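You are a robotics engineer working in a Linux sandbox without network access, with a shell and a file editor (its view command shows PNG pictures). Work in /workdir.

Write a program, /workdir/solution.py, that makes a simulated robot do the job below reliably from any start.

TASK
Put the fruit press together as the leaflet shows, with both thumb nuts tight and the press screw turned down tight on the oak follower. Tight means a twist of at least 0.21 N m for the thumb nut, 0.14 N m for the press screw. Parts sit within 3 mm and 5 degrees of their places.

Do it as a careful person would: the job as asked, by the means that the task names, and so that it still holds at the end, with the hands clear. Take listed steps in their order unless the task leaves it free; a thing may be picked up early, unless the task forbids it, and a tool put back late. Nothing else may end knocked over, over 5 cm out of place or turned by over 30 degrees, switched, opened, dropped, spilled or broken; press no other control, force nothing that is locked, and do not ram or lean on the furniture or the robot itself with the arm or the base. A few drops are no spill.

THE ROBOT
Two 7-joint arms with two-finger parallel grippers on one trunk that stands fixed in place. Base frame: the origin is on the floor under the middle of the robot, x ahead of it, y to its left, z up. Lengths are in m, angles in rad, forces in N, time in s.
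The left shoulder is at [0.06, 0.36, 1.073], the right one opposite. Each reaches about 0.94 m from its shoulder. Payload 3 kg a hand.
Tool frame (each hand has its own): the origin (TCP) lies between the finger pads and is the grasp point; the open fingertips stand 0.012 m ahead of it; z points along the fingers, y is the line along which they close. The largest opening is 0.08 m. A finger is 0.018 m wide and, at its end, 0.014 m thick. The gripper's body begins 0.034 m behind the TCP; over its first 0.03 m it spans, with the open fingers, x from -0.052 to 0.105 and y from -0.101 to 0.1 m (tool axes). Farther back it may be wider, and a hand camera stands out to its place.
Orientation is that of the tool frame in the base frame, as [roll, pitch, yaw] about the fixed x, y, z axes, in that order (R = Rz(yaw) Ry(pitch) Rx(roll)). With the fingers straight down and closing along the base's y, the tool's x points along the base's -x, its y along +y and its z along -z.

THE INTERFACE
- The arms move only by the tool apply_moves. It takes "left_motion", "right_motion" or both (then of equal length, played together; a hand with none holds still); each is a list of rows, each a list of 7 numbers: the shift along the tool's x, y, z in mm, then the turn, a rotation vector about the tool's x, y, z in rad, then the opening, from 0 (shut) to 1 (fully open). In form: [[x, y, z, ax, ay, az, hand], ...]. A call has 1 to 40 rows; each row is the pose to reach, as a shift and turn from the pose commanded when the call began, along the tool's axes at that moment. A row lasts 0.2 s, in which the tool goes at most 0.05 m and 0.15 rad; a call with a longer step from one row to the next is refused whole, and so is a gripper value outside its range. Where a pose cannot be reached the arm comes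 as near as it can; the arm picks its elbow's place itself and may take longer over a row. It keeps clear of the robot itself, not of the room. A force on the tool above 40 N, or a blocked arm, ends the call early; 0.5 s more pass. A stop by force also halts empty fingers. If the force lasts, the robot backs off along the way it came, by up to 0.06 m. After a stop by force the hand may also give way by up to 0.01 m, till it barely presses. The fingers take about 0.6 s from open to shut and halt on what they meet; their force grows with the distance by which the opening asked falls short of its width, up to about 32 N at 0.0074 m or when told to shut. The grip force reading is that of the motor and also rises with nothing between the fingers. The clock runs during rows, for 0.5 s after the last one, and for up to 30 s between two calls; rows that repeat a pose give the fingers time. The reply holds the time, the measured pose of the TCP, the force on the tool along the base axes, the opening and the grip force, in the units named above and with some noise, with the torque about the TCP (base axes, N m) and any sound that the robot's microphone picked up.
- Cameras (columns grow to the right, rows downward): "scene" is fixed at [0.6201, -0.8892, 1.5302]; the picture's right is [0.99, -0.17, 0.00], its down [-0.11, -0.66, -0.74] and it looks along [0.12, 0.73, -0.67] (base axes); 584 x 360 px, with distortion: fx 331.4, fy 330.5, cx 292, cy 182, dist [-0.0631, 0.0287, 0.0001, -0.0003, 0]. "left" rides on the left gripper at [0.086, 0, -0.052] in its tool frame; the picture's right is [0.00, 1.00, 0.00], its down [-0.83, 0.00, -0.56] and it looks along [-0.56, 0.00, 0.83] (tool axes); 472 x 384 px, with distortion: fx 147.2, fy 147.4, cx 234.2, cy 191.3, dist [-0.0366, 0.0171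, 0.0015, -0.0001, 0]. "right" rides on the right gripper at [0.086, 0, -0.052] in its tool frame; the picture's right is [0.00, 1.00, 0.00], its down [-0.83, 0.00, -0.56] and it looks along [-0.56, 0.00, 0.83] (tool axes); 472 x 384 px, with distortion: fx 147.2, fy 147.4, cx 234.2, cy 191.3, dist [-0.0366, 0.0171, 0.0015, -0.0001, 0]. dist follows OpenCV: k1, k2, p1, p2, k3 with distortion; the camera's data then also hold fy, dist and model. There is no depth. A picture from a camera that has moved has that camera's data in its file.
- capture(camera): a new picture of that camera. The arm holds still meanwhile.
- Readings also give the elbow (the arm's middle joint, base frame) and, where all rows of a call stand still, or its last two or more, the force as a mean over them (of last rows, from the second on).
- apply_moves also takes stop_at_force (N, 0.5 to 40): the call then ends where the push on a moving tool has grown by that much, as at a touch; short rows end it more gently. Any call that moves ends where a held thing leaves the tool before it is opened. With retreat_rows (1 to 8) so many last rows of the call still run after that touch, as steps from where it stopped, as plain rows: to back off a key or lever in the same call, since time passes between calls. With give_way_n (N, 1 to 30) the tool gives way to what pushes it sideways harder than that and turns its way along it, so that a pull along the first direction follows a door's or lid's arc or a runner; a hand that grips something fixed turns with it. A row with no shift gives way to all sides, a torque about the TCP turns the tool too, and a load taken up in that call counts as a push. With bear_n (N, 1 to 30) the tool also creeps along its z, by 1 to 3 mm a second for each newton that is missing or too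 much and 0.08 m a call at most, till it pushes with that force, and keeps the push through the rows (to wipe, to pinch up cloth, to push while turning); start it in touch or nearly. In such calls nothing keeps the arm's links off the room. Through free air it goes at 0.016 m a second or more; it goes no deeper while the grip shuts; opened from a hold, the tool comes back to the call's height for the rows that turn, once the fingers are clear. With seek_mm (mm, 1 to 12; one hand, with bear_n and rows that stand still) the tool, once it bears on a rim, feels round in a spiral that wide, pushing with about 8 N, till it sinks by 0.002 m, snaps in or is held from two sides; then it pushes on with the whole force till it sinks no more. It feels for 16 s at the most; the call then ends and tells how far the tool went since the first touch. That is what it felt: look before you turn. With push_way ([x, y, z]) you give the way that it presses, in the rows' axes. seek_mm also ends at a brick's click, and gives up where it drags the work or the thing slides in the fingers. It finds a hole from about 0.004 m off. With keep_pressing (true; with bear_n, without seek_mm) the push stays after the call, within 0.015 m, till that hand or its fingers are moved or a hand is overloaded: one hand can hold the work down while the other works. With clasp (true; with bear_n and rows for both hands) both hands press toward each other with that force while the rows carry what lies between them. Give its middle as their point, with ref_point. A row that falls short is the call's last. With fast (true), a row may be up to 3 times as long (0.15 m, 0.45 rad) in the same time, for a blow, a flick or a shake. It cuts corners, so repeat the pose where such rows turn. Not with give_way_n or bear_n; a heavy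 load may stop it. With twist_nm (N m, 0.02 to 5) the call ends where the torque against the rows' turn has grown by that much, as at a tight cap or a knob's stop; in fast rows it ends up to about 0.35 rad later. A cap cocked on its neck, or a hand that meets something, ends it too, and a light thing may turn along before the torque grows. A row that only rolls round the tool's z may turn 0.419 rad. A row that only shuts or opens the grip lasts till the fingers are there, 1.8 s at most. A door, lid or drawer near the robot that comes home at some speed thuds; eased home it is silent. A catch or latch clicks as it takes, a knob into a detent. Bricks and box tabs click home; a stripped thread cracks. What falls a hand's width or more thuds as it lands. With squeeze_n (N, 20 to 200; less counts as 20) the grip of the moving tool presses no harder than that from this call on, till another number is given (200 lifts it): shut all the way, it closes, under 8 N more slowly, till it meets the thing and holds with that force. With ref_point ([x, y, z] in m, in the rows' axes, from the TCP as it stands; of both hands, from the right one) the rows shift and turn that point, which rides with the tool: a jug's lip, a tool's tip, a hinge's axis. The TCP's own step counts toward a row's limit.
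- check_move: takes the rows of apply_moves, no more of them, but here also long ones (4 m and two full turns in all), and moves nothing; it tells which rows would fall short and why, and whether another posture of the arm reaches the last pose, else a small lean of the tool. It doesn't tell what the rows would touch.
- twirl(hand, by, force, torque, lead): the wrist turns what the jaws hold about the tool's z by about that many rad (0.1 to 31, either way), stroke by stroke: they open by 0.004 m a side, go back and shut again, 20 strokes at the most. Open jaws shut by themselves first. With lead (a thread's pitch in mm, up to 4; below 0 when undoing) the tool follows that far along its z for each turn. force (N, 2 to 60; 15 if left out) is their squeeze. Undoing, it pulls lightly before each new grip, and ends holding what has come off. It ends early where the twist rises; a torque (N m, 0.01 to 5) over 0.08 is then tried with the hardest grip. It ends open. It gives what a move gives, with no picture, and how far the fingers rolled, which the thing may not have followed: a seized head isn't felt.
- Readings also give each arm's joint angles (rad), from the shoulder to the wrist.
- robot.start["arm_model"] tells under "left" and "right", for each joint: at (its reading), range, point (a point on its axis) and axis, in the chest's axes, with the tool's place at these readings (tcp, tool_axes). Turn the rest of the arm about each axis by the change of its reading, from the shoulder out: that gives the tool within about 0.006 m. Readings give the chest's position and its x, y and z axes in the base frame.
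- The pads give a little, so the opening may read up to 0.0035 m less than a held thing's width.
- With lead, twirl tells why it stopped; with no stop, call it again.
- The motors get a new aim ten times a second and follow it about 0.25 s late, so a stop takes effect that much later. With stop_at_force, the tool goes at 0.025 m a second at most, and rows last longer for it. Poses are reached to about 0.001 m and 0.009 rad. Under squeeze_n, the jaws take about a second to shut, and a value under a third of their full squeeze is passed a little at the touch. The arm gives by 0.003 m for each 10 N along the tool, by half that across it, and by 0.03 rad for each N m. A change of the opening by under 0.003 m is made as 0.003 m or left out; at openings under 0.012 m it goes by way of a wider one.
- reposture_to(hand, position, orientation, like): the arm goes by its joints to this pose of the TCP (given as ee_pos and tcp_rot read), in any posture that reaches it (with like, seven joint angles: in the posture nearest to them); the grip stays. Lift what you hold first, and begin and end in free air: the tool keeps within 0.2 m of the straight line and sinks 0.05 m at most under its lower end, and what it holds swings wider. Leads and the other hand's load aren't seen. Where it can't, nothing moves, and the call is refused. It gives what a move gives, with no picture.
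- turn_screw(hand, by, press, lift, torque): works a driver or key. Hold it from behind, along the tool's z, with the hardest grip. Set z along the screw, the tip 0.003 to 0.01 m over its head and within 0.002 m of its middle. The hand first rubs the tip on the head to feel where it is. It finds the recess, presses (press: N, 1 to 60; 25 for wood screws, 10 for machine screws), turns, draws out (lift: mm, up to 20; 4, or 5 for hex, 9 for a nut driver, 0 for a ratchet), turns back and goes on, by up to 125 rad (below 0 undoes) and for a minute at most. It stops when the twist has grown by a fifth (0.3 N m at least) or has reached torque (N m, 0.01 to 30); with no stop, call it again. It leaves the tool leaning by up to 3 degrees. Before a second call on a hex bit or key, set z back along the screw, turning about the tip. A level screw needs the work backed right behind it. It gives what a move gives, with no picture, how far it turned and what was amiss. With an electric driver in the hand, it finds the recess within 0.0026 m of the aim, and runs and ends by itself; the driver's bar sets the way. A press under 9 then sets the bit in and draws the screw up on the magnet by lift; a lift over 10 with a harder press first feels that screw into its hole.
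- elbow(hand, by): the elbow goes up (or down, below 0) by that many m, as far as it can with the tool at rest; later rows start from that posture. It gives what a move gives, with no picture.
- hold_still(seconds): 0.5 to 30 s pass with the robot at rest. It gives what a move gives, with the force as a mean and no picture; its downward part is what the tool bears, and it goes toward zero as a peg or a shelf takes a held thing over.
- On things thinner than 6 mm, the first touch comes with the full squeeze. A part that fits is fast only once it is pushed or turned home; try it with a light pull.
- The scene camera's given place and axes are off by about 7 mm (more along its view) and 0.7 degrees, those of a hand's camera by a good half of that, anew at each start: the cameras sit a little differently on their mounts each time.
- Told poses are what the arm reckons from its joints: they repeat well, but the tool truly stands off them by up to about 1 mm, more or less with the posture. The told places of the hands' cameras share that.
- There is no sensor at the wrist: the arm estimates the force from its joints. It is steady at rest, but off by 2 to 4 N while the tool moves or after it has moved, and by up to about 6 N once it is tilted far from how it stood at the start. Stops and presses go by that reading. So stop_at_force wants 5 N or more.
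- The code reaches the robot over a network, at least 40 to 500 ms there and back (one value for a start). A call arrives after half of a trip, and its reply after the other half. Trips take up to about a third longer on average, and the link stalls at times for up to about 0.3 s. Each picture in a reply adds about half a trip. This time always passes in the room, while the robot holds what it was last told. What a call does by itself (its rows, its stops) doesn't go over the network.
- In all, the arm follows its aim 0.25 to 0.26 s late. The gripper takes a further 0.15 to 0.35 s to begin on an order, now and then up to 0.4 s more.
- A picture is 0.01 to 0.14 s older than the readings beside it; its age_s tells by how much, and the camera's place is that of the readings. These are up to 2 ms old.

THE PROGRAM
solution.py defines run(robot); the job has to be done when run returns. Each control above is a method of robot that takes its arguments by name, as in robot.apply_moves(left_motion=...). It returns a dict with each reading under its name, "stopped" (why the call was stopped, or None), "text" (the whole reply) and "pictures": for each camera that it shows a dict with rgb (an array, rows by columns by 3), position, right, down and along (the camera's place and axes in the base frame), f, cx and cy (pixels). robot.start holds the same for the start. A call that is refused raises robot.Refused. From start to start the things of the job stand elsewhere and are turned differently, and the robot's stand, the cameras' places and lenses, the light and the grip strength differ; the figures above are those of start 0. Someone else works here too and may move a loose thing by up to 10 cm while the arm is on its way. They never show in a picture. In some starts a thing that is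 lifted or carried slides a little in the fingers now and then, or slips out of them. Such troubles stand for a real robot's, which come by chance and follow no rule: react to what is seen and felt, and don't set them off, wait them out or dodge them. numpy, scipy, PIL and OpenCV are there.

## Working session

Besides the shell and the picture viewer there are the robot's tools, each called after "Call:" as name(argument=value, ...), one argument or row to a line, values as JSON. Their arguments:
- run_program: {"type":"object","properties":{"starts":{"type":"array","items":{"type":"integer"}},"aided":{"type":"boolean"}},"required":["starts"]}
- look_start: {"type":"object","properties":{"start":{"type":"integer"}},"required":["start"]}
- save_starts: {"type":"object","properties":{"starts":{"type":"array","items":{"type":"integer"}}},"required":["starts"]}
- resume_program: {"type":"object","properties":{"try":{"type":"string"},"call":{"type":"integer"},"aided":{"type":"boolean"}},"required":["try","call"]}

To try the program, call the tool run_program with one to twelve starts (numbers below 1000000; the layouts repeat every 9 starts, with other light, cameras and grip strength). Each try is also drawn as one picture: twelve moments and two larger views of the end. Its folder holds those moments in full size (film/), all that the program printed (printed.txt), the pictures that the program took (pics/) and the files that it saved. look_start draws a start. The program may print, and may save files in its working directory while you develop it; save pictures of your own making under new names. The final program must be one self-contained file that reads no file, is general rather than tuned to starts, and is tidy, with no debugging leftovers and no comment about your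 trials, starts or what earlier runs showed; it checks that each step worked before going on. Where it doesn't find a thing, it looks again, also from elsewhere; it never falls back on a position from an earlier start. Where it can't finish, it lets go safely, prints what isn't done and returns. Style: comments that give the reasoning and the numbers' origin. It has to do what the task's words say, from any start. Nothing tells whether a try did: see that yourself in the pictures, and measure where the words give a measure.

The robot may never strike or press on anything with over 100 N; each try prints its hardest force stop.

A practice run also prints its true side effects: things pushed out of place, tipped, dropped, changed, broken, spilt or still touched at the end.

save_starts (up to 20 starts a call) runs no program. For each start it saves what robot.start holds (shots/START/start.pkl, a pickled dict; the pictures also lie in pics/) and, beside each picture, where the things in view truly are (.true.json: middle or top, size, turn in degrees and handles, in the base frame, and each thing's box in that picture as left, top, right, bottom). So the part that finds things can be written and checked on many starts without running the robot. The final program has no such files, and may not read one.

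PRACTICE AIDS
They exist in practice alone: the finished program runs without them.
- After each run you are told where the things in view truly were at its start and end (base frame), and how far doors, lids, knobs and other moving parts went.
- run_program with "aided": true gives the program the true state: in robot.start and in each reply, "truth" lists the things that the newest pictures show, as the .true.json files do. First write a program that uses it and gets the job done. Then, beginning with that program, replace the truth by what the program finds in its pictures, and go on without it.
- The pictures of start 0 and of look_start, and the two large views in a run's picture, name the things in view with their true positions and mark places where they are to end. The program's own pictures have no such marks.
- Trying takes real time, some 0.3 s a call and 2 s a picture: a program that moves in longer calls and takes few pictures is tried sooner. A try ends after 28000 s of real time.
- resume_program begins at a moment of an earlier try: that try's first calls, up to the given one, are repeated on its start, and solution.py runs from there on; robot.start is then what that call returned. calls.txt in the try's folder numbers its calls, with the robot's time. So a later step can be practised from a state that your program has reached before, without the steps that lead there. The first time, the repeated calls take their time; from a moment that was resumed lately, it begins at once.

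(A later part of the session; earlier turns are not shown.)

View /workdir/tmp/m_scene.png

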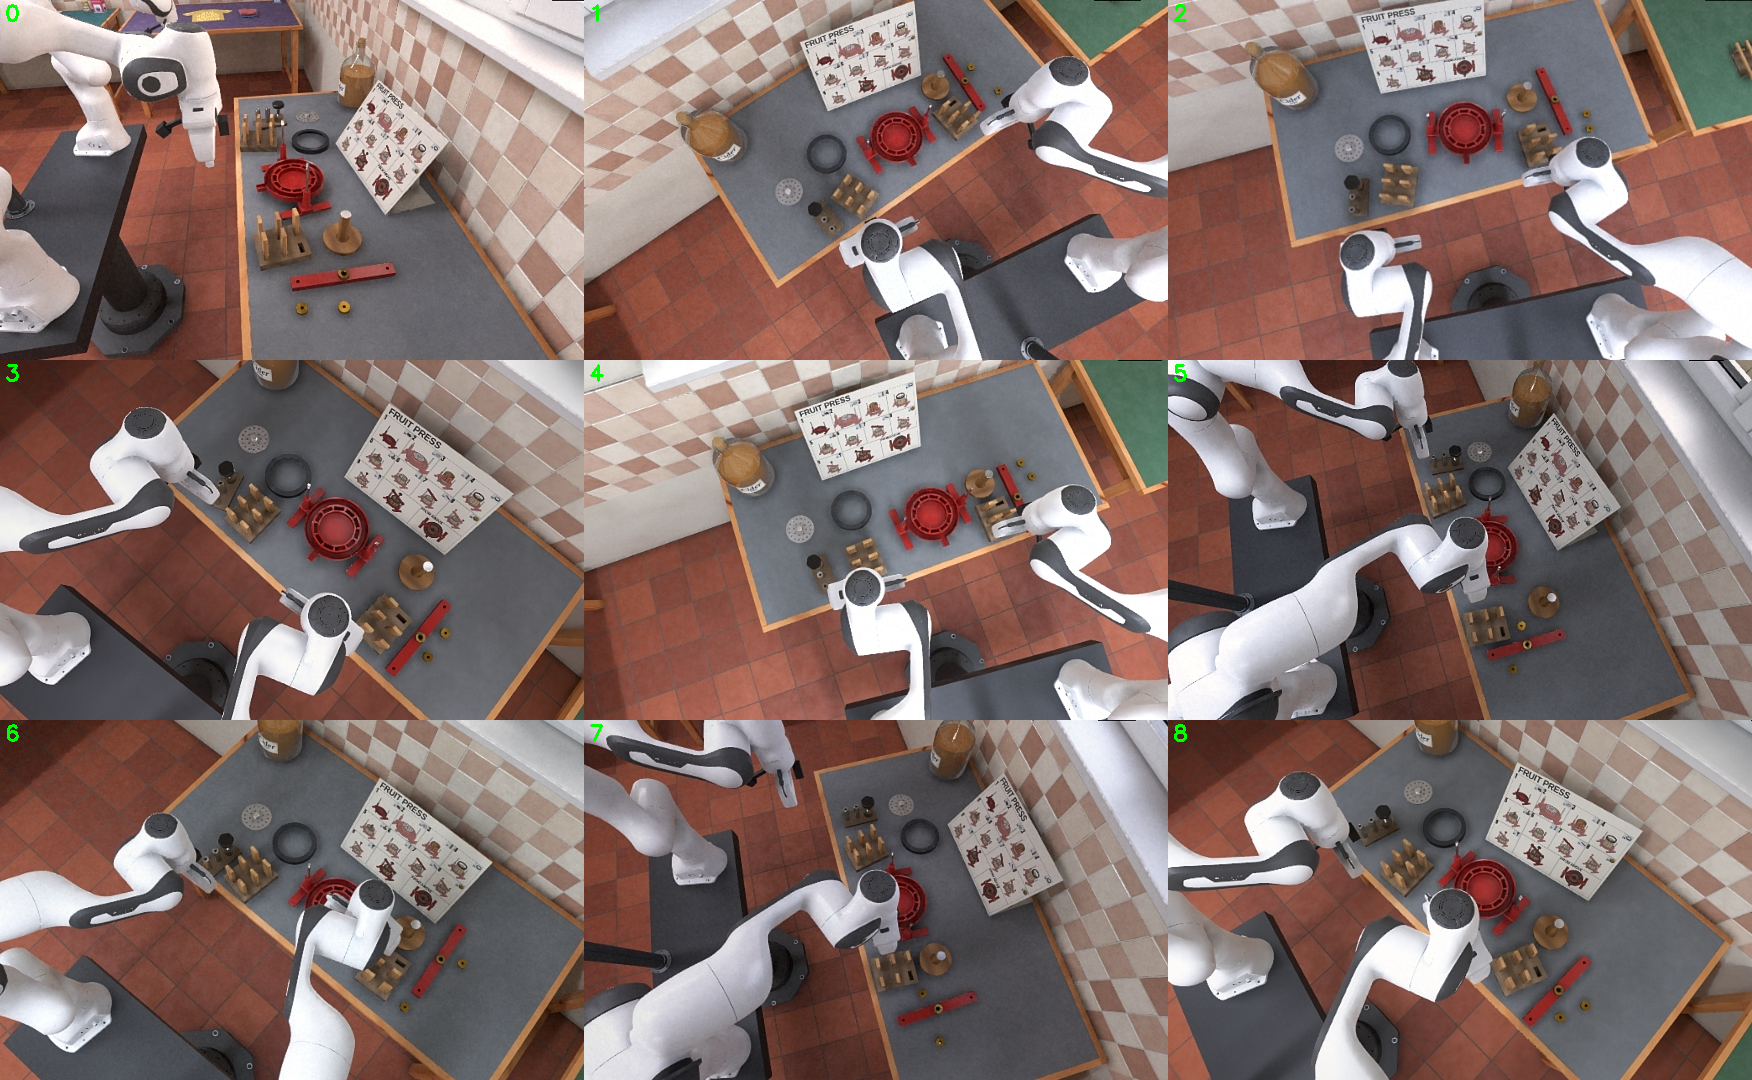

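```bash
cd /workdir; mkdir -p dev; cat > dev/lib0.py <<'E'
import numpy as np, cv2, pickle, time
from scipy.spatial.transform import Rotation as Rot
def rpy(r): return Rot.from_euler('xyz', r).as_matrix()
def down(yaw=0.0, pitch=0.0):
    # fingers down, camera toward the robot at yaw 0; pitch>0 leans fingers forward (+x)
    return Rot.from_euler('z', yaw).as_matrix() @ Rot.from_euler('y', -pitch).as_matrix() @ np.diag([-1.,1,-1])
class Bot:
    def __init__(s, robot):
        s.r = robot; s.last = robot.start; s.open = {h: min(1,robot.start[h+'_gripper_width']/0.08) for h in('left','right')}; s.n=0
    def pose(s,h): return np.array(s.last[h+'_ee_pos']), rpy(s.last[h+'_tcp_rot'])
    def rows(s,h,p,R,o,step=0.04,rot=0.14):
        p0,R0=s.pose(h)
        d=R0.T@(np.array(p)-p0); w=Rot.from_matrix(R0.T@R).as_rotvec()
        n=int(max(1,np.ceil(np.linalg.norm(d)/step),np.ceil(np.linalg.norm(w)/rot)))
        return [[*(d*1000*k/n),*(w*k/n),o] for k in range(1,n+1)]
    def move(s,h,p,R=None,o=None,step=0.04,hold=0,**kw):
        if R is None: R=s.pose(h)[1]
        if o is not None: s.open[h]=o
        rows=s.rows(h,p,R,s.open[h],step)
        rows+= [rows[-1]]*hold
        rows=[[float(x) for x in r] for r in rows]
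        s.last=s.r.apply_moves(**{h+'_motion':rows},**kw)
        if s.last['stopped']: print('STOP',s.last['stopped'])
        return s.last
    def snap(s,c,name=None):
        r=s.r.capture(camera=c); s.last=r
        p=r['pictures'][c]
        s.n+=1
        pickle.dump(dict(pic=p,tcp=s.pose(c) if c!='scene' else None,truth=r.get('truth')),open(f'{name or s.n}.pkl','wb'))
        return p
E
cat > dev/e1.py <<'E'
def run(robot):
    b=Bot(robot)
    import os; print(os.getcwd(), os.listdir('.'))
    r=b.move('right',[0.75,-0.1,1.1],down(0,0))
    print(r['text']); print(r.keys(), r['pictures'].keys())
    b.snap('right','a0')
    for i,(x,y,z) in enumerate([(0.95,-0.05,1.08),(0.98,-0.15,1.05),(0.98,0.05,1.05)]):
        r=b.move('right',[x,y,z],down(0,0.3))
        print(r['text'])
        b.snap('right',f'a{i+1}')
    for i,(x,y,z) in enumerate([(0.75,-0.04,1.0),(0.70,-0.3,0.93),(0.88,-0.3,0.93),(0.85,-0.47,0.88)]):
        r=b.move('right',[x,y,1.05],down(0,0))
        r=b.move('right',[x,y,z],down(0,0))
        b.snap('right',f'b{i}')
        r=b.move('right',[x,y,1.05],down(0,0))
    for i,(x,y,z) in enumerate([(0.68,0.42,0.98),(0.68,0.25,0.93),(0.88,0.22,0.9),(0.9,0.42,0.87)]):
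        r=b.move('left',[x,y,1.05],down(0,0))
        r=b.move('left',[x,y,z],down(0,0))
        b.snap('left',f'c{i}')
        r=b.move('left',[x,y,1.05],down(0,0))
E
cat dev/lib0.py dev/e1.py > solution.py
```

```text
(no output)
```

Call:
run_program(
  starts=[0],
  aided=true,
)

```text
start 0: the program crashed; ended at 3 s after 2 calls; force stops 0; side effects: none; picture: runs/003_start0/film.png
truly, at the start (base frame, m): press base middle [0.753, -0.043, 0.843], turned -81.0 degrees; pierced drain disc middle [0.91, 0.425, 0.748], turned -96.0 degrees; basket stave middle [0.627, 0.289, 0.8], turned -99.0 degrees; basket stave middle [0.616, 0.228, 0.8], turned -99.0 degrees; basket stave middle [0.678, 0.281, 0.8], turned -99.0 degrees; basket stave middle [0.668, 0.22, 0.8], turned -99.0 degrees; basket stave middle [0.729, 0.272, 0.8], turned -99.0 degrees; basket stave middle [0.719, 0.211, 0.8], turned -99.0 degrees; basket stave middle [0.631, -0.271, 0.8], turned -84.0 degrees; basket stave middle [0.638, -0.333, 0.8], turned -84.0 degrees; basket stave middle [0.683, -0.266, 0.8], turned -84.0 degrees; basket stave middle [0.689, -0.327, 0.8], turned -84.0 degrees; basket stave middle [0.734, -0.26, 0.8], turned -84.0 degrees; black hoop middle [0.88, 0.216, 0.75], turned -91.0 degrees; oak follower middle [0.87, -0.297, 0.799], turned -83.0 degrees; red crossbar middle [0.838, -0.424, 0.753], turned 0.0 degrees
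truly, at the end (base frame, m): press base middle [0.753, -0.043, 0.843], turned -81.0 degrees; pierced drain disc middle [0.91, 0.425, 0.748], turned -96.0 degrees; basket stave middle [0.627, 0.289, 0.8], turned -99.0 degrees; basket stave middle [0.616, 0.228, 0.8], turned -99.0 degrees; basket stave middle [0.678, 0.281, 0.8], turned -99.0 degrees; basket stave middle [0.668, 0.22, 0.8], turned -99.0 degrees; basket stave middle [0.729, 0.272, 0.8], turned -99.0 degrees; basket stave middle [0.719, 0.211, 0.8], turned -99.0 degrees; basket stave middle [0.631, -0.271, 0.8], turned -84.0 degrees; basket stave middle [0.638, -0.333, 0.8], turned -84.0 degrees; basket stave middle [0.683, -0.266, 0.8], turned -84.0 degrees; basket stave middle [0.689, -0.327, 0.8], turned -84.0 degrees; basket stave middle [0.734, -0.26, 0.8], turned -84.0 degrees; black hoop middle [0.88, 0.216, 0.75], turned -91.0 degrees; oak follower middle [0.87, -0.297, 0.799], turned -83.0 degrees; red crossbar middle [0.838, -0.424, 0.753], turned 0.0 degrees
/workdir/runs/003_start0 ['.link', 'solution.py', 'printed.txt', 'pics']
time: 2.8
left_ee_pos: [0.3407, 0.6725, 1.0217]
left_tcp_rot: [-3.141, 0.0, 3.141]
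left_wrist_force: [-0.1, 2.8, -0.5]
left_ft_torque: [-0.31, 0.11, 0.16]
left_gripper_width: 0.0799
left_finger_force: 0.0
left_joint angles: [-0.848, -0.323, 0.009, 2.553, 0.003, 0.911, -0.841]
left_elbow: [0.0459, 0.3431, 1.3991]
right_ee_pos: [0.7501, -0.1011, 1.1007]
right_tcp_rot: [3.141, 0.0, -3.141]
right_wrist_force: [1.7, -0.2, 0.4]
right_ft_torque: [0.02, 0.22, 0.16]
right_gripper_width: 0.0799
right_finger_force: 0.1
right_joint angles: [0.281, 0.656, 0.129, 1.042, -0.079, 1.447, 0.393]
right_elbow: [0.305, -0.2791, 1.2742]
right joints allow a turn about the tool's z of: [1.745, -4.189]
chest position: [0.0001, -0.0003, 1.073]
chest axes: [[1.0, 0.0, 0.0], [0.0, 1.0, 0.0], [0.0, 0.0, 1.0]]
dict_keys(['stopped', 'text', 'time', 'left_ee_pos', 'left_tcp_rot', 'left_wrist_force', 'left_ft_torque', 'left_gripper_width', 'left_finger_force', 'left_joint angles', 'left_elbow', 'right_ee_pos', 'right_tcp_rot', 'right_wrist_force', 'right_ft_torque', 'right_gripper_width', 'right_finger_force', 'right_joint angles', 'right_elbow', "right joints allow a turn about the tool's z of", 'chest position', 'chest axes', 'truth', 'pictures']) dict_keys([])
Traceback (most recent call last):
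  File "solution.py", line 36, in run
    b.snap('right','a0')
    ~~~~~~^^^^^^^^^^^^^^
  File "solution.py", line 29, in snap
    pickle.dump(dict(pic=p,tcp=s.pose(c) if c!='scene' else None,truth=r.get('truth')),open(f'{name or s.n}.pkl','wb'))
                               ~~~~~~^^^
  File "solution.py", line 10, in pose
    def pose(s,h): return np.array(s.last[h+'_ee_pos']), rpy(s.last[h+'_tcp_rot'])
                                   ~~~~~~^^^^^^^^^^^^^
KeyError: 'right_ee_pos'
```

Call:
run_program(
  starts=[0],
  aided=true,
)

```text
start 0: the program ran to its end; ended at 53 s after 40 calls; force stops 0; side effects: none; picture: runs/004_start0/film.png
truly, at the start (base frame, m): press base middle [0.753, -0.043, 0.843], turned -81.0 degrees; pierced drain disc middle [0.91, 0.425, 0.748], turned -96.0 degrees; basket stave middle [0.627, 0.289, 0.8], turned -99.0 degrees; basket stave middle [0.616, 0.228, 0.8], turned -99.0 degrees; basket stave middle [0.678, 0.281, 0.8], turned -99.0 degrees; basket stave middle [0.668, 0.22, 0.8], turned -99.0 degrees; basket stave middle [0.729, 0.272, 0.8], turned -99.0 degrees; basket stave middle [0.719, 0.211, 0.8], turned -99.0 degrees; basket stave middle [0.631, -0.271, 0.8], turned -84.0 degrees; basket stave middle [0.638, -0.333, 0.8], turned -84.0 degrees; basket stave middle [0.683, -0.266, 0.8], turned -84.0 degrees; basket stave middle [0.689, -0.327, 0.8], turned -84.0 degrees; basket stave middle [0.734, -0.26, 0.8], turned -84.0 degrees; black hoop middle [0.88, 0.216, 0.75], turned -91.0 degrees; oak follower middle [0.87, -0.297, 0.799], turned -83.0 degrees; red crossbar middle [0.838, -0.424, 0.753], turned 0.0 degrees
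truly, at the end (base frame, m): press base middle [0.753, -0.043, 0.843], turned -81.0 degrees; pierced drain disc middle [0.91, 0.425, 0.748], turned -96.0 degrees; basket stave middle [0.627, 0.289, 0.8], turned -99.0 degrees; basket stave middle [0.616, 0.228, 0.8], turned -99.0 degrees; basket stave middle [0.678, 0.281, 0.8], turned -99.0 degrees; basket stave middle [0.668, 0.22, 0.8], turned -99.0 degrees; basket stave middle [0.729, 0.272, 0.8], turned -99.0 degrees; basket stave middle [0.719, 0.211, 0.8], turned -99.0 degrees; basket stave middle [0.631, -0.271, 0.8], turned -84.0 degrees; basket stave middle [0.638, -0.333, 0.8], turned -84.0 degrees; basket stave middle [0.683, -0.266, 0.8], turned -84.0 degrees; basket stave middle [0.689, -0.327, 0.8], turned -84.0 degrees; basket stave middle [0.734, -0.26, 0.8], turned -84.0 degrees; black hoop middle [0.88, 0.216, 0.75], turned -91.0 degrees; oak follower middle [0.87, -0.297, 0.799], turned -83.0 degrees; red crossbar middle [0.838, -0.424, 0.753], turned 0.0 degrees
[0.9202, -0.1005, 1.0212] [-3.14, 0.704, -3.141] [0.314, 1.009, -0.007, 0.88, -0.353, 0.604, 0.536]
[0.9203, -0.1985, 1.0004] [-3.14, 0.702, 3.14] [0.173, 0.89, 0.021, 1.15, -0.332, 0.428, 0.438]
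[0.8795, 0.029, 1.0198] [-3.138, 0.7, 3.14] [0.51, 1.203, -0.077, 0.522, -0.346, 0.822, 0.667]
[0.7505, -0.0404, 0.9801] [-3.138, -0.004, 3.14] [0.36, 0.801, 0.12, 1.105, -0.094, 1.244, 0.476]
[0.7, -0.2997, 0.8998] [-3.138, -0.003, 3.142] [0.059, 0.489, 0.038, 1.847, -0.028, 0.81, 0.112]
[0.8199, -0.3009, 0.8995] [-3.14, -0.002, 3.141] [0.058, 0.878, 0.03, 1.175, -0.028, 1.091, 0.091]
[0.8201, -0.4698, 0.8492] [-3.141, 0.0, -3.14] [-0.143, 0.976, -0.002, 1.131, 0.002, 1.035, -0.147]
[0.6806, 0.4201, 0.9504] [-3.141, 0.0, 3.141] [-0.463, 0.386, 0.394, 1.906, -0.187, 0.885, 0.026]
[0.68, 0.2494, 0.9001] [-3.141, 0.0, 3.141] [-0.232, 0.497, 0.44, 1.897, -0.284, 0.808, 0.36]
[0.8312, 0.2195, 0.8502] [-3.14, 0.002, -3.14] [-0.016, 1.091, 0.358, 0.972, -0.351, 1.129, 0.311]
[0.8502, 0.419, 0.82] [3.142, -0.002, 3.14] [-0.194, 1.182, 0.243, 0.852, -0.248, 1.131, 0.005]
```

```bash
cd /workdir; ls runs/004_start0 runs/004_start0/pics; head -20 runs/004_start0/calls.txt; cat > dev/show.py <<'E'
import sys,pickle,cv2,numpy as np
# show.py out scale cols files...
out,sc,cols=sys.argv[1],float(sys.argv[2]),int(sys.argv[3])
ims=[]
for f in sys.argv[4:]:
    crop=None
    if ':' in f: f,c=f.split(':'); crop=[int(x) for x in c.split(',')]
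    im=pickle.load(open(f,'rb'))['pic']['rgb'][:,:,::-1].copy() if f.endswith('pkl') else cv2.imread(f)
    if crop: im=im[crop[1]:crop[3],crop[0]:crop[2]]
    im=cv2.resize(im,None,fx=sc,fy=sc,interpolation=cv2.INTER_CUBIC)
    cv2.putText(im,f.split('/')[-1],(5,15),0,0.5,(0,255,0),1)
    ims.append(im)
h=max(i.shape[0] for i in ims);w=max(i.shape[1] for i in ims)
ims=[cv2.copyMakeBorder(i,0,h-i.shape[0],0,w-i.shape[1],0) for i in ims]
while len(ims)%cols: ims.append(np.zeros_like(ims[0]))
cv2.imwrite(out,np.vstack([np.hstack(ims[i:i+cols]) for i in range(0,len(ims),cols)]))
E
cd runs/004_start0; python3 ../../dev/show.py ../../tmp/a.png 2 2 a0.pkl a1.pkl a2.pkl a3.pkl; python3 ../../dev/show.py ../../tmp/b.png 2 2 b?.pkl;python3 ../../dev/show.py ../../tmp/c.png 2 2 c?.pkl
```

```text
runs/004_start0:
a0.pkl
a1.pkl
a2.pkl
a3.pkl
b0.pkl
b1.pkl
b2.pkl
b3.pkl
c0.pkl
c1.pkl
c2.pkl
c3.pkl
calls.txt
film
film.png
pics
printed.txt
solution.py

runs/004_start0/pics:
000_left.json
000_left.png
000_right.json
000_right.png
000_scene.json
000_scene.png
002_right.json
002_right.png
004_right.json
004_right.png
007_right.json
007_right.png
009_right.json
009_right.png
013_right.json
013_right.png
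018_right.json
018_right.png
022_right.json
022_right.png
028_right.json
028_right.png
033_left.json
033_left.png
037_left.json
037_left.png
042_left.json
042_left.png
047_left.json
047_left.png
1 2.8 s apply_moves
2 2.9 s capture
3 4.8 s apply_moves
4 5.0 s capture
5 7.1 s apply_moves
6 7.2 s capture
7 9.3 s apply_moves
8 9.5 s capture
9 12.2 s apply_moves
10 13.4 s apply_moves
11 13.5 s capture
12 14.7 s apply_moves
13 16.7 s apply_moves
14 18.3 s apply_moves
15 18.5 s capture
16 20.0 s apply_moves
17 21.6 s apply_moves
18 23.2 s apply_moves
19 23.4 s capture
20 24.9 s apply_moves
```

View /workdir/tmp/a.png

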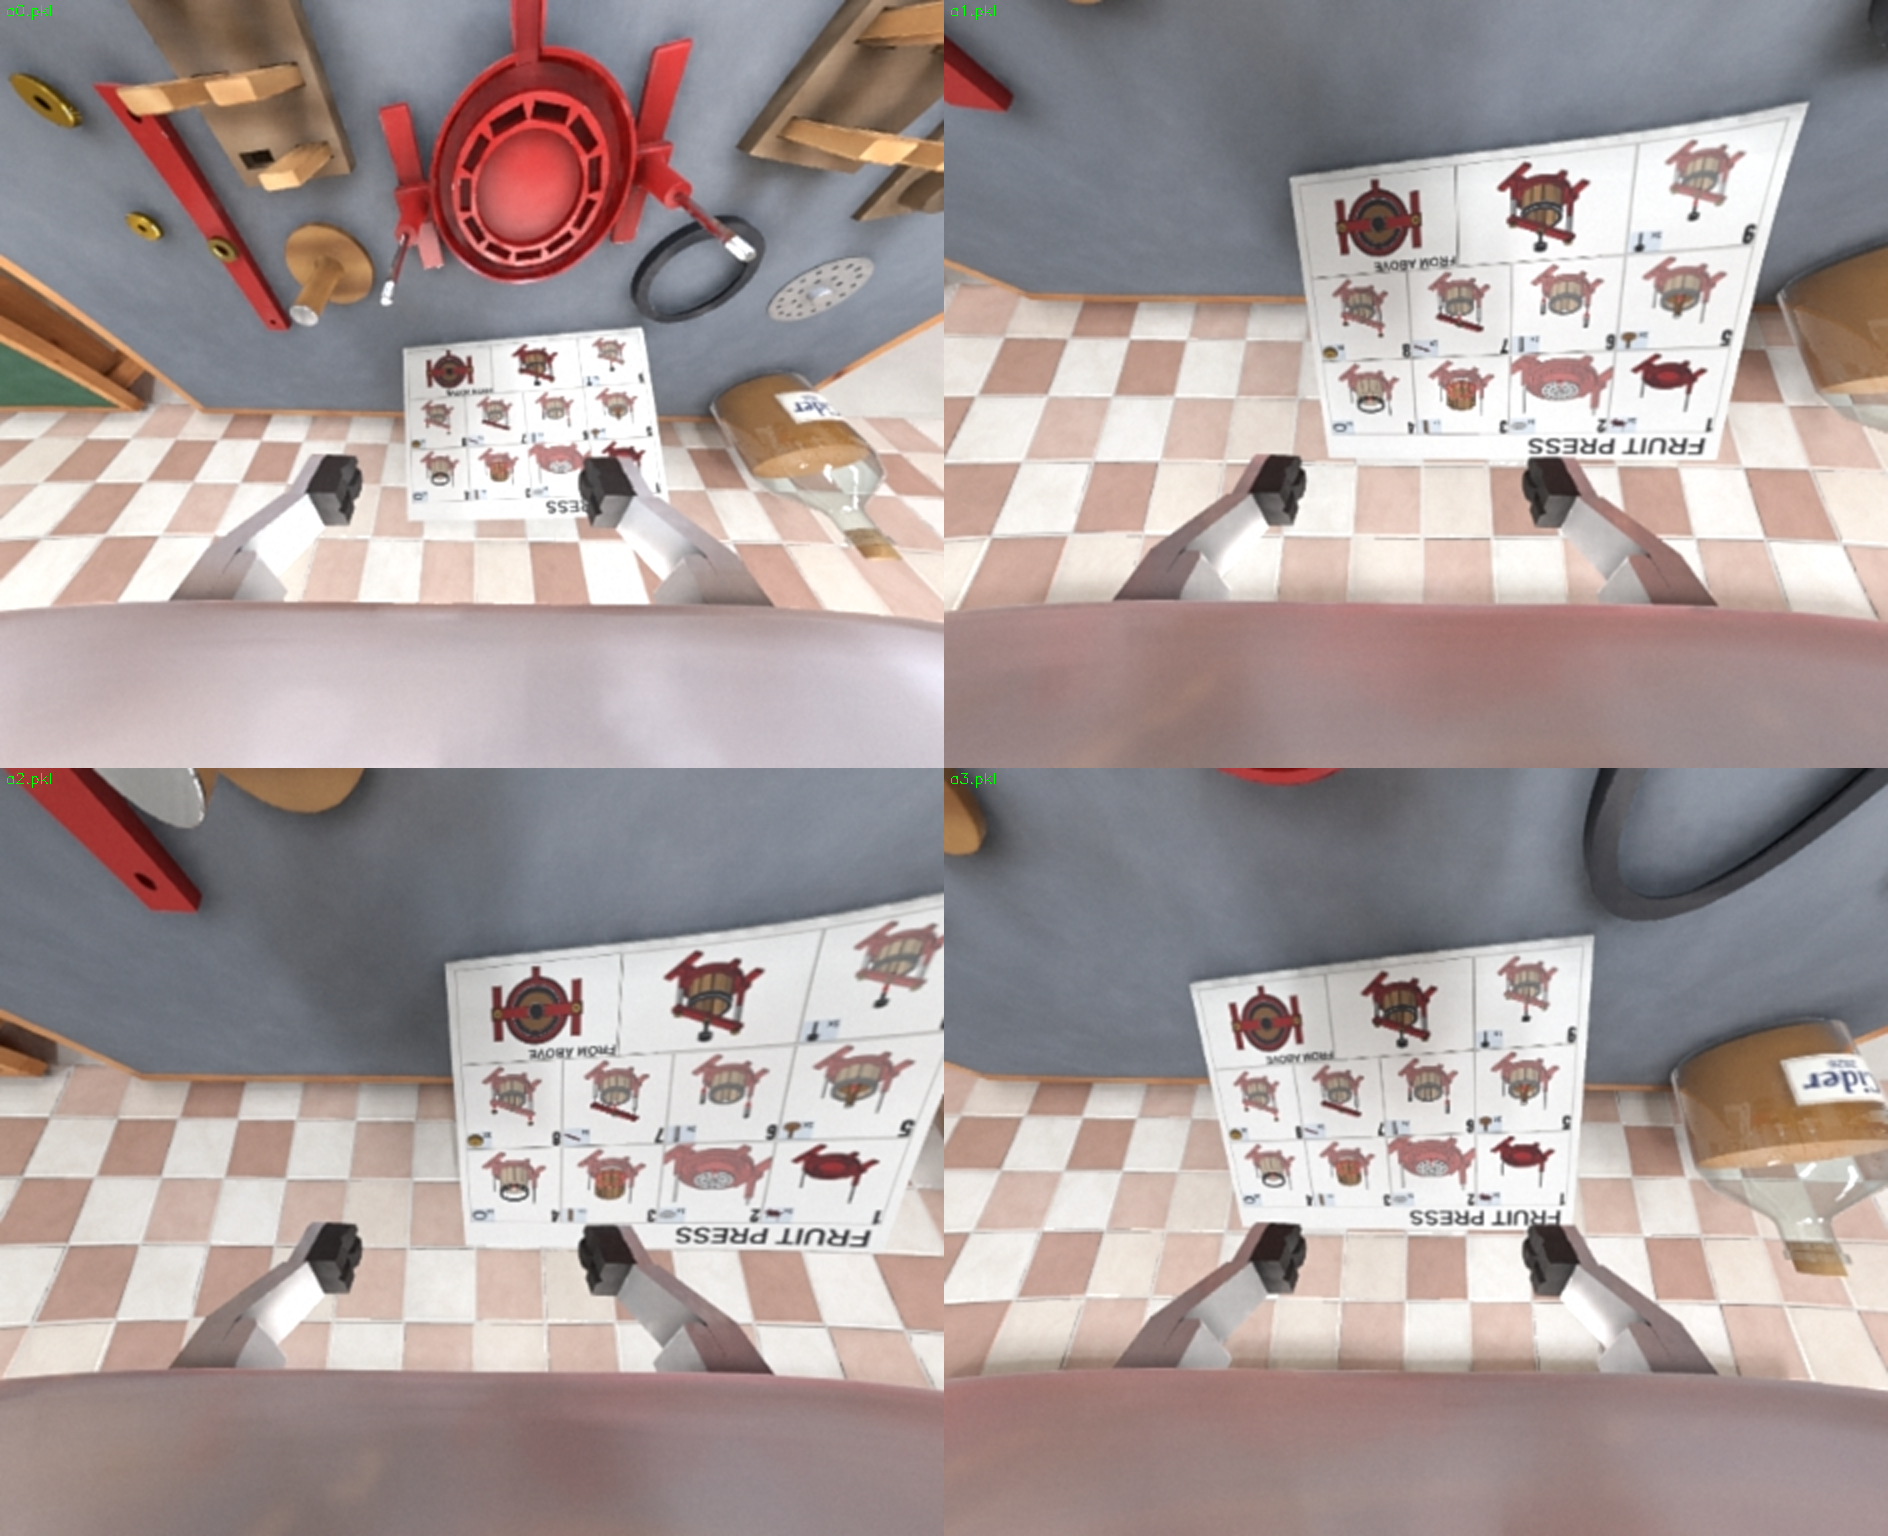

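View /workdir/tmp/b.png

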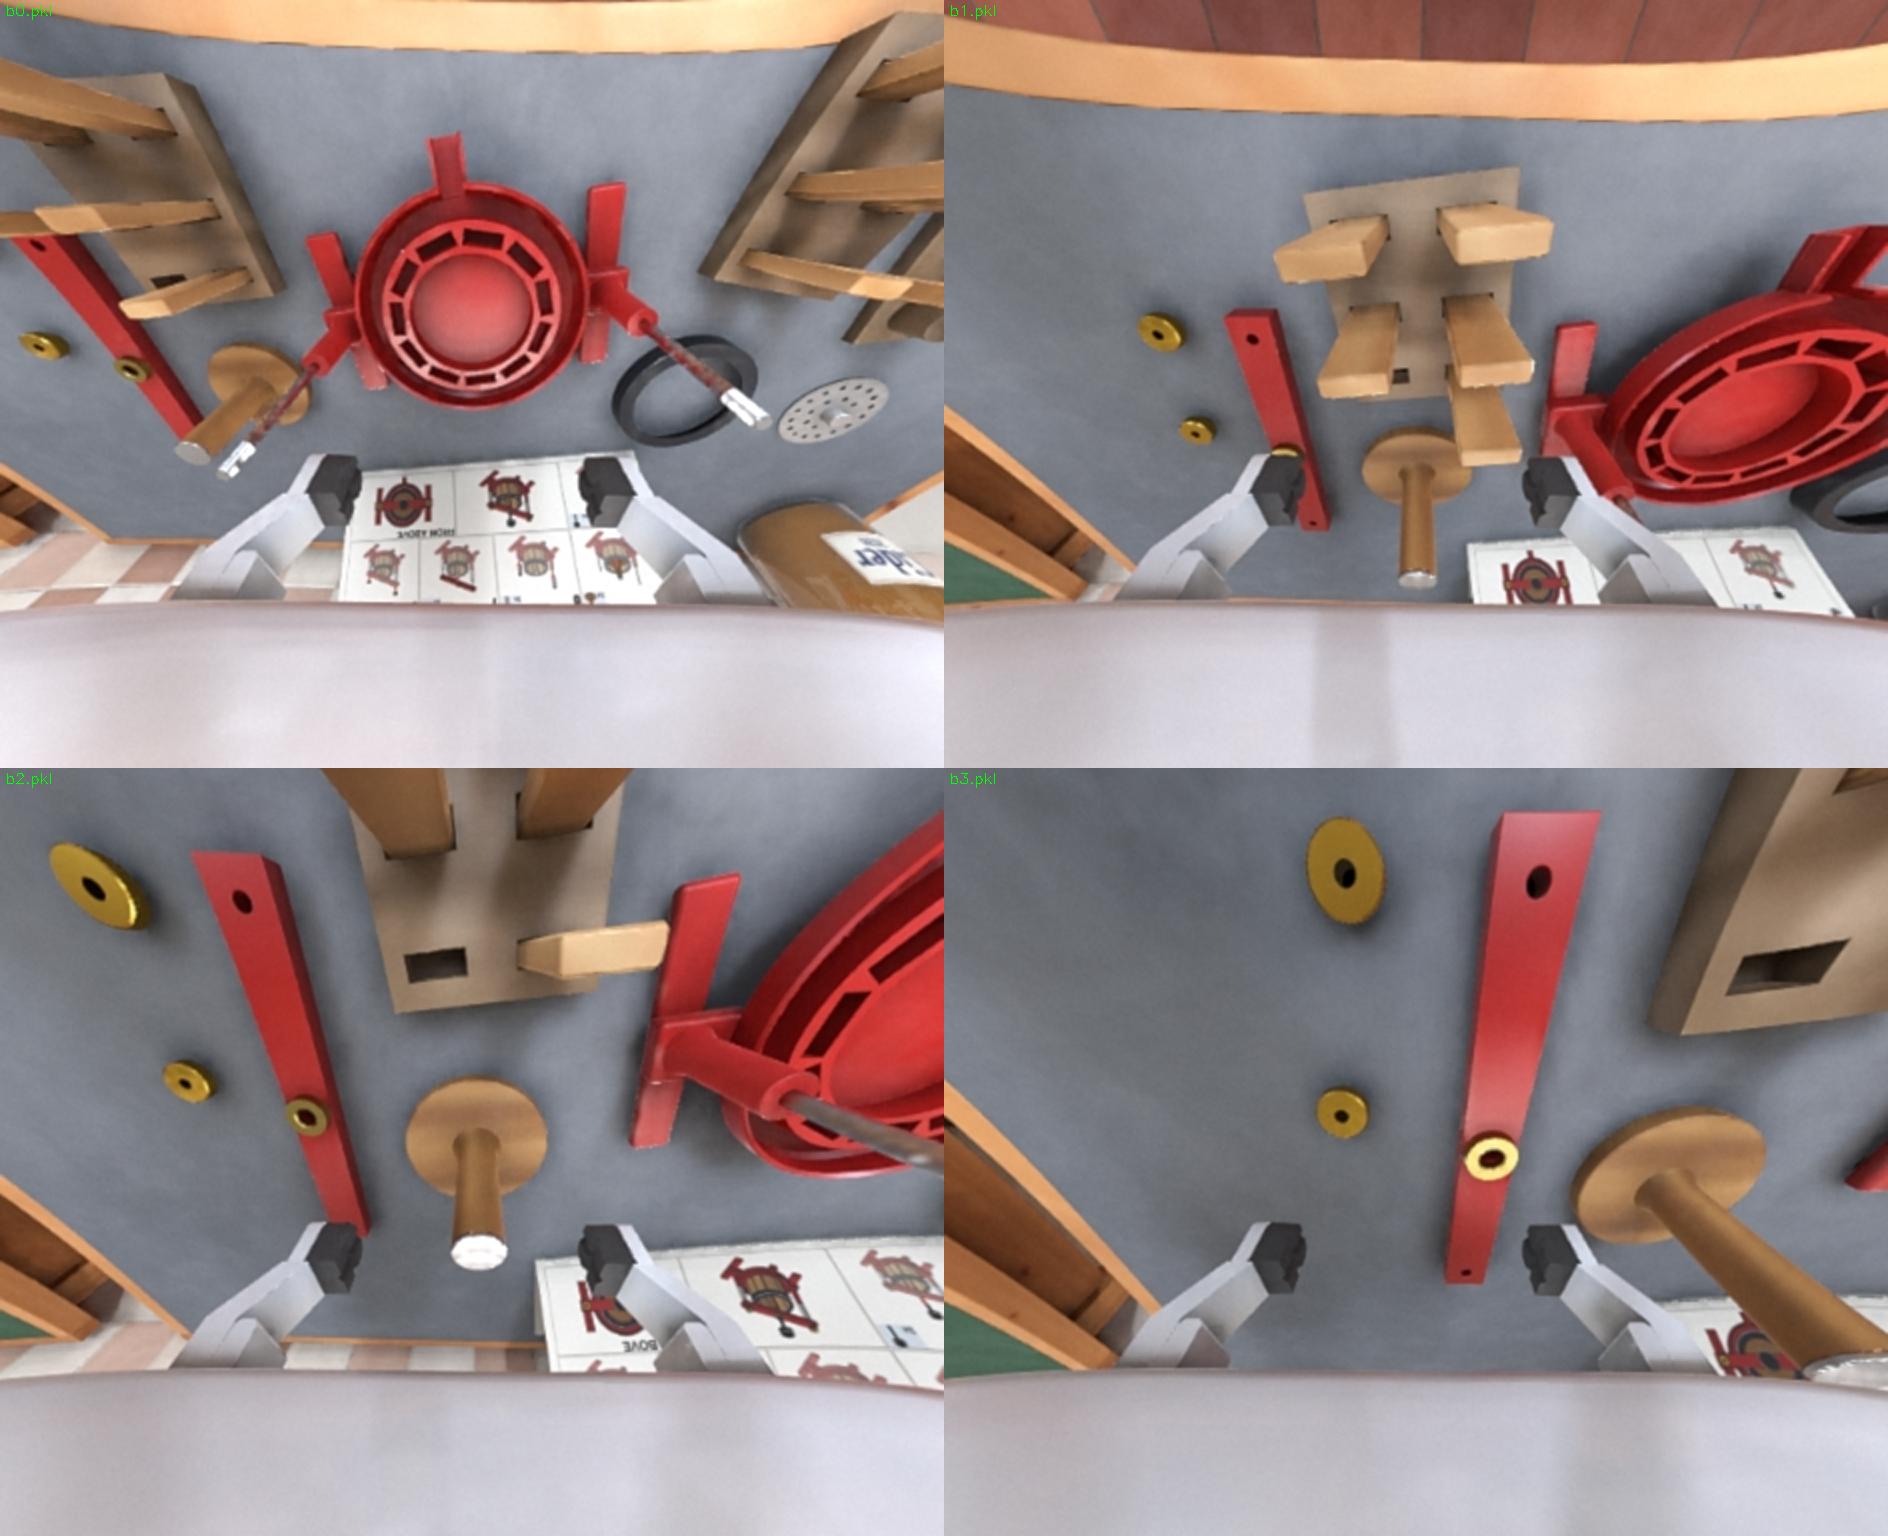

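View /workdir/tmp/c.png

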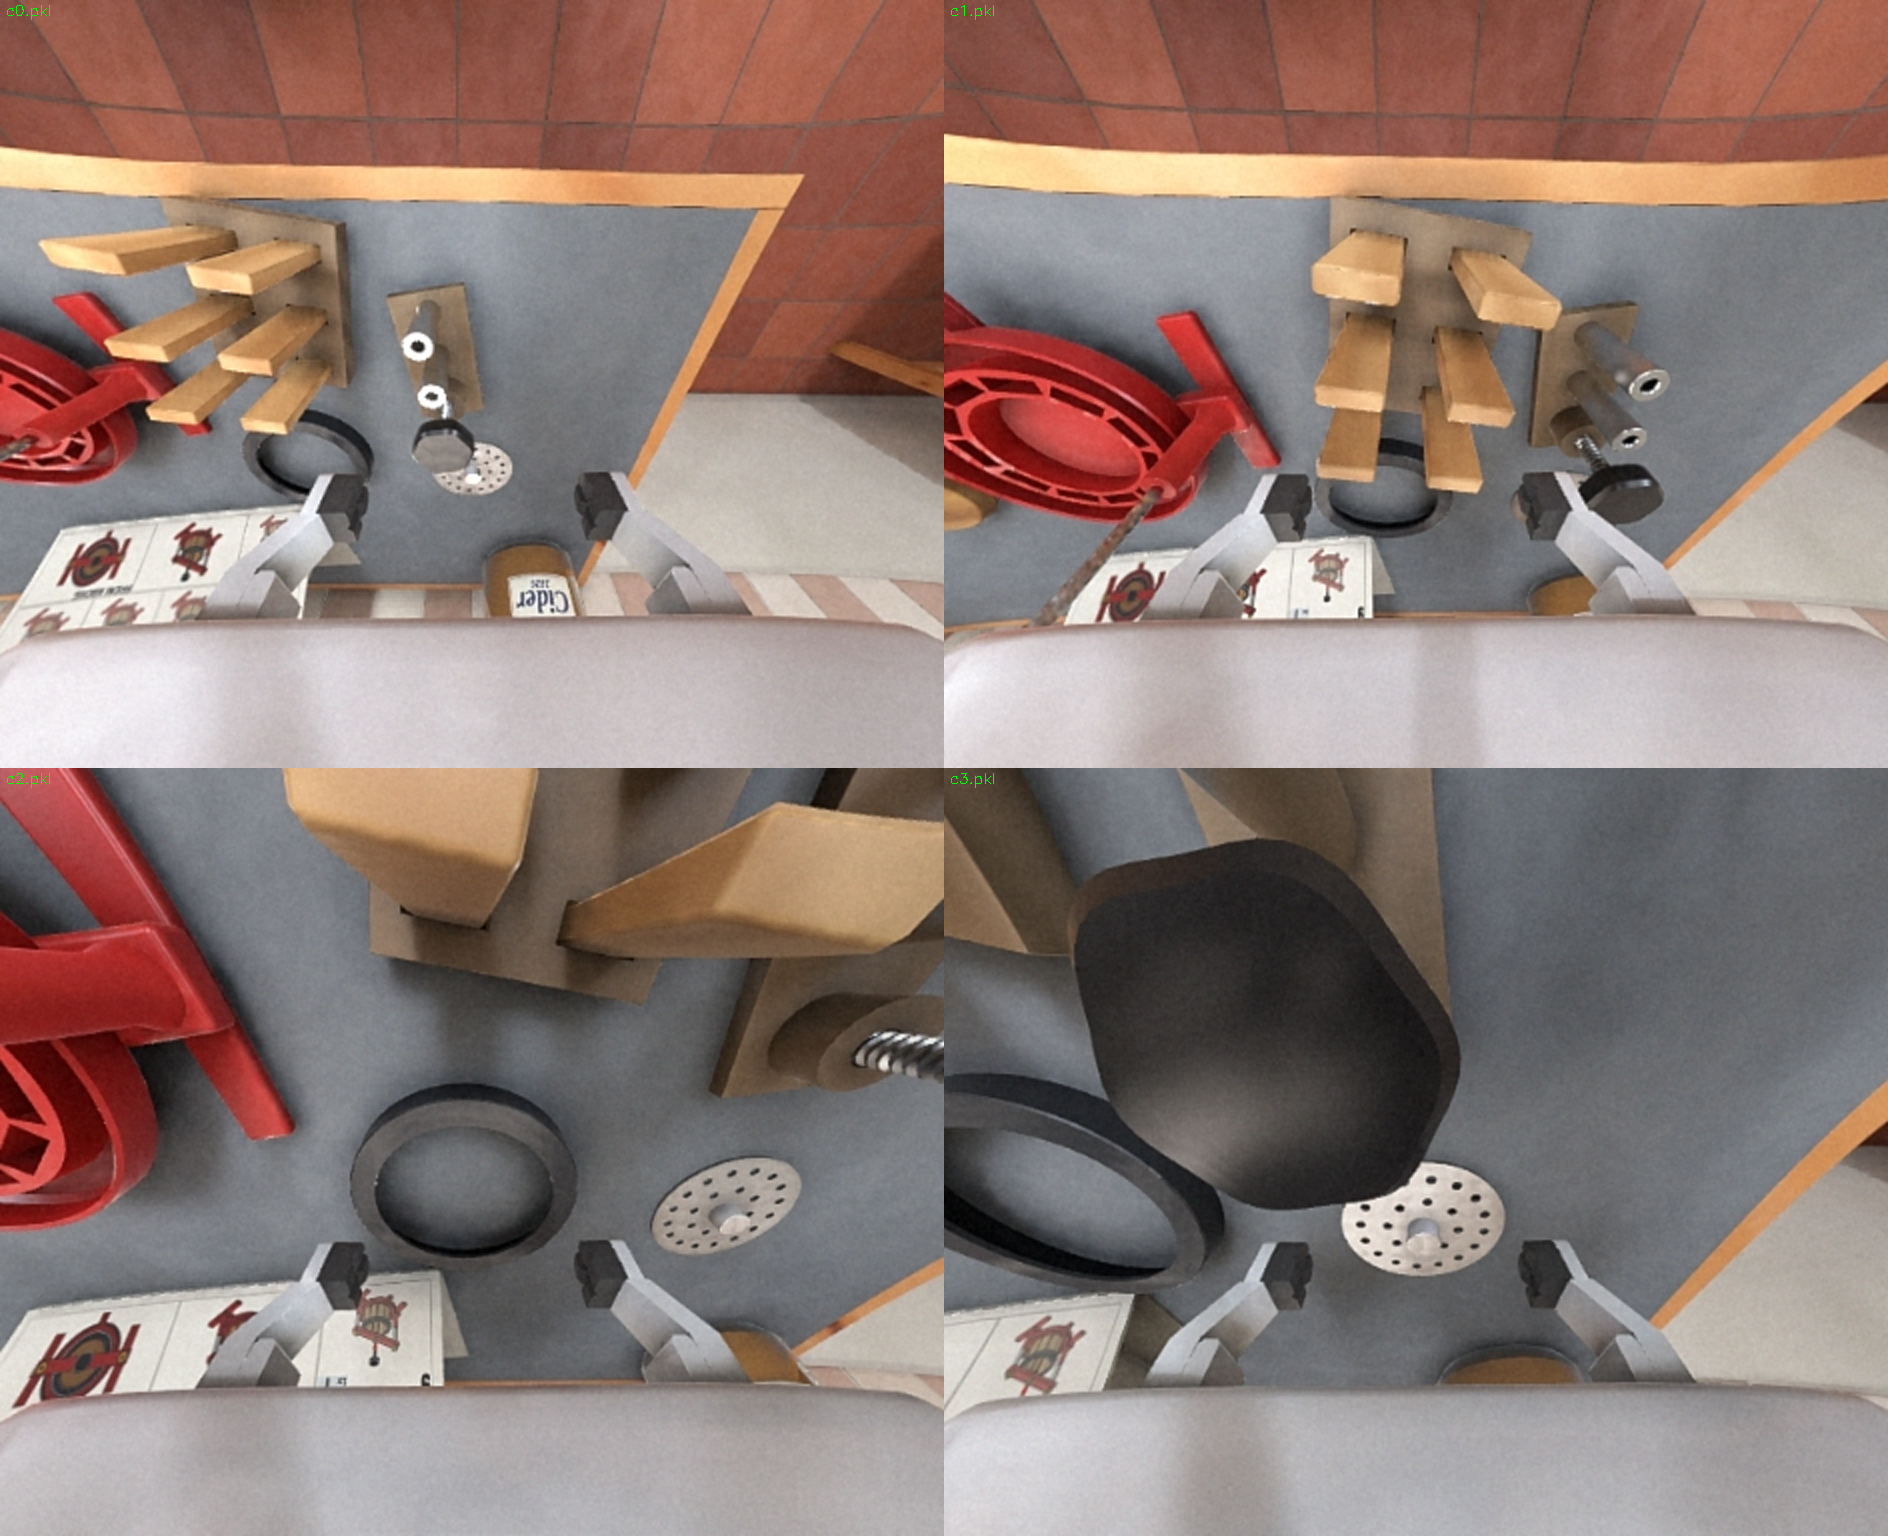

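```bash
cd /workdir; cat > dev/cam.py <<'E'
import numpy as np, cv2, pickle
class Cam:
    def __init__(s,p):
        s.rgb=p['rgb']; s.p=np.array(p['position'],float); 
        R=np.array([p['right'],p['down'],p['along']],float); u,_,v=np.linalg.svd(R); s.R=u@v
        s.f=np.array([p['f'],p['fy']]); s.c=np.array([p['cx'],p['cy']]); s.d=np.array(p['dist'],float)
    def proj(s,P):
        q=(np.asarray(P,float)-s.p)@s.R.T
        x=q[...,0]/q[...,2]; y=q[...,1]/q[...,2]; r2=x*x+y*y
        k1,k2,p1,p2,k3=s.d; g=1+r2*(k1+r2*(k2+r2*k3))
        return np.stack([x*g+2*p1*x*y+p2*(r2+2*x*x),y*g+p1*(r2+2*y*y)+2*p2*x*y],-1)*s.f+s.c
    def ray(s,uv):
        uv=np.asarray(uv,float); K=np.array([[s.f[0],0,s.c[0]],[0,s.f[1],s.c[1]],[0,0,1]])
        n=cv2.undistortPointsIter(uv.reshape(-1,1,2),K,s.d,None,None,(3,50,1e-9)).reshape(uv.shape)
        d=np.concatenate([n,np.ones(uv.shape[:-1]+(1,))],-1)@s.R
        return d/np.linalg.norm(d,axis=-1,keepdims=True)
    def onz(s,uv,z):
        d=s.ray(uv); return s.p+d*((z-s.p[2])/d[...,2:3])
def load(f): return Cam(pickle.load(open(f,'rb'))['pic'])
def tri(obs):
    A=np.zeros((3,3));b=np.zeros(3)
    for c,uv in obs:
        d=c.ray(uv);M=np.eye(3)-np.outer(d,d);A+=M;b+=M@c.p
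    P=np.linalg.solve(A,b)
    return P,[np.round(c.proj(P)-uv,1) for c,uv in obs]
def ortho(c,cx,cy,z,half,res=0.0005):
    n=int(2*half/res); a=(np.arange(n)-n/2+.5)*res
    X,Y=np.meshgrid(cx-a,cy-a,indexing='ij')
    uv=c.proj(np.stack([X,Y,X*0+z],-1)).astype(np.float32)
    return cv2.remap(c.rgb,uv[...,0],uv[...,1],cv2.INTER_CUBIC)
E
cat > tmp/leaf.py <<'E'
import sys; sys.path.insert(0,'dev')
from cam import *
r='runs/004_start0/'
a1,a2,a3=[load(r+f'a{i}.pkl') for i in(1,2,3)]
h=lambda x,y:np.array([x%944,y%768])/2-0.25
C=[]
for o in [[(a1,h(1289,177)),(a2,h(445,963)),(a3,h(1189,983))],[(a1,h(1809,102)),(a3,h(1594,935))],[(a1,h(1329,457)),(a2,h(467,1246)),(a3,h(1243,1228))]]:
    P,e=tri(o);print(P,e);C.append(P)
BR,BL,TR=C
u,v=np.meshgrid(np.linspace(-.02,1.02,1600),np.linspace(-.02,1.02,1130))
P=(BL+TR-BR)+u[...,None]*(BR-BL)+v[...,None]*(BR-TR)
ims=[]
for c in(a1,a2,a3):
    uv=c.proj(P).astype(np.float32); ims.append(cv2.remap(c.rgb,uv[...,0],uv[...,1],cv2.INTER_LANCZOS4))
cv2.imwrite('tmp/leaf.png',ims[1][:,:,::-1])
E
python3 tmp/leaf.py
```

```text
[ 1.04051101 -0.22345325  0.7361432 ] [array([ 0.2, -0.3]), array([-0.2, -0. ]), array([0. , 0.3])]
[0.98323625 0.19509604 0.74108333] [array([ 0.3, -0.6]), array([-0. ,  0.4])]
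[ 1.18758105 -0.20294502  0.99865586] [array([0.5, 0.1]), array([-0.2, -0.2]), array([-0.3,  0.1])]
```

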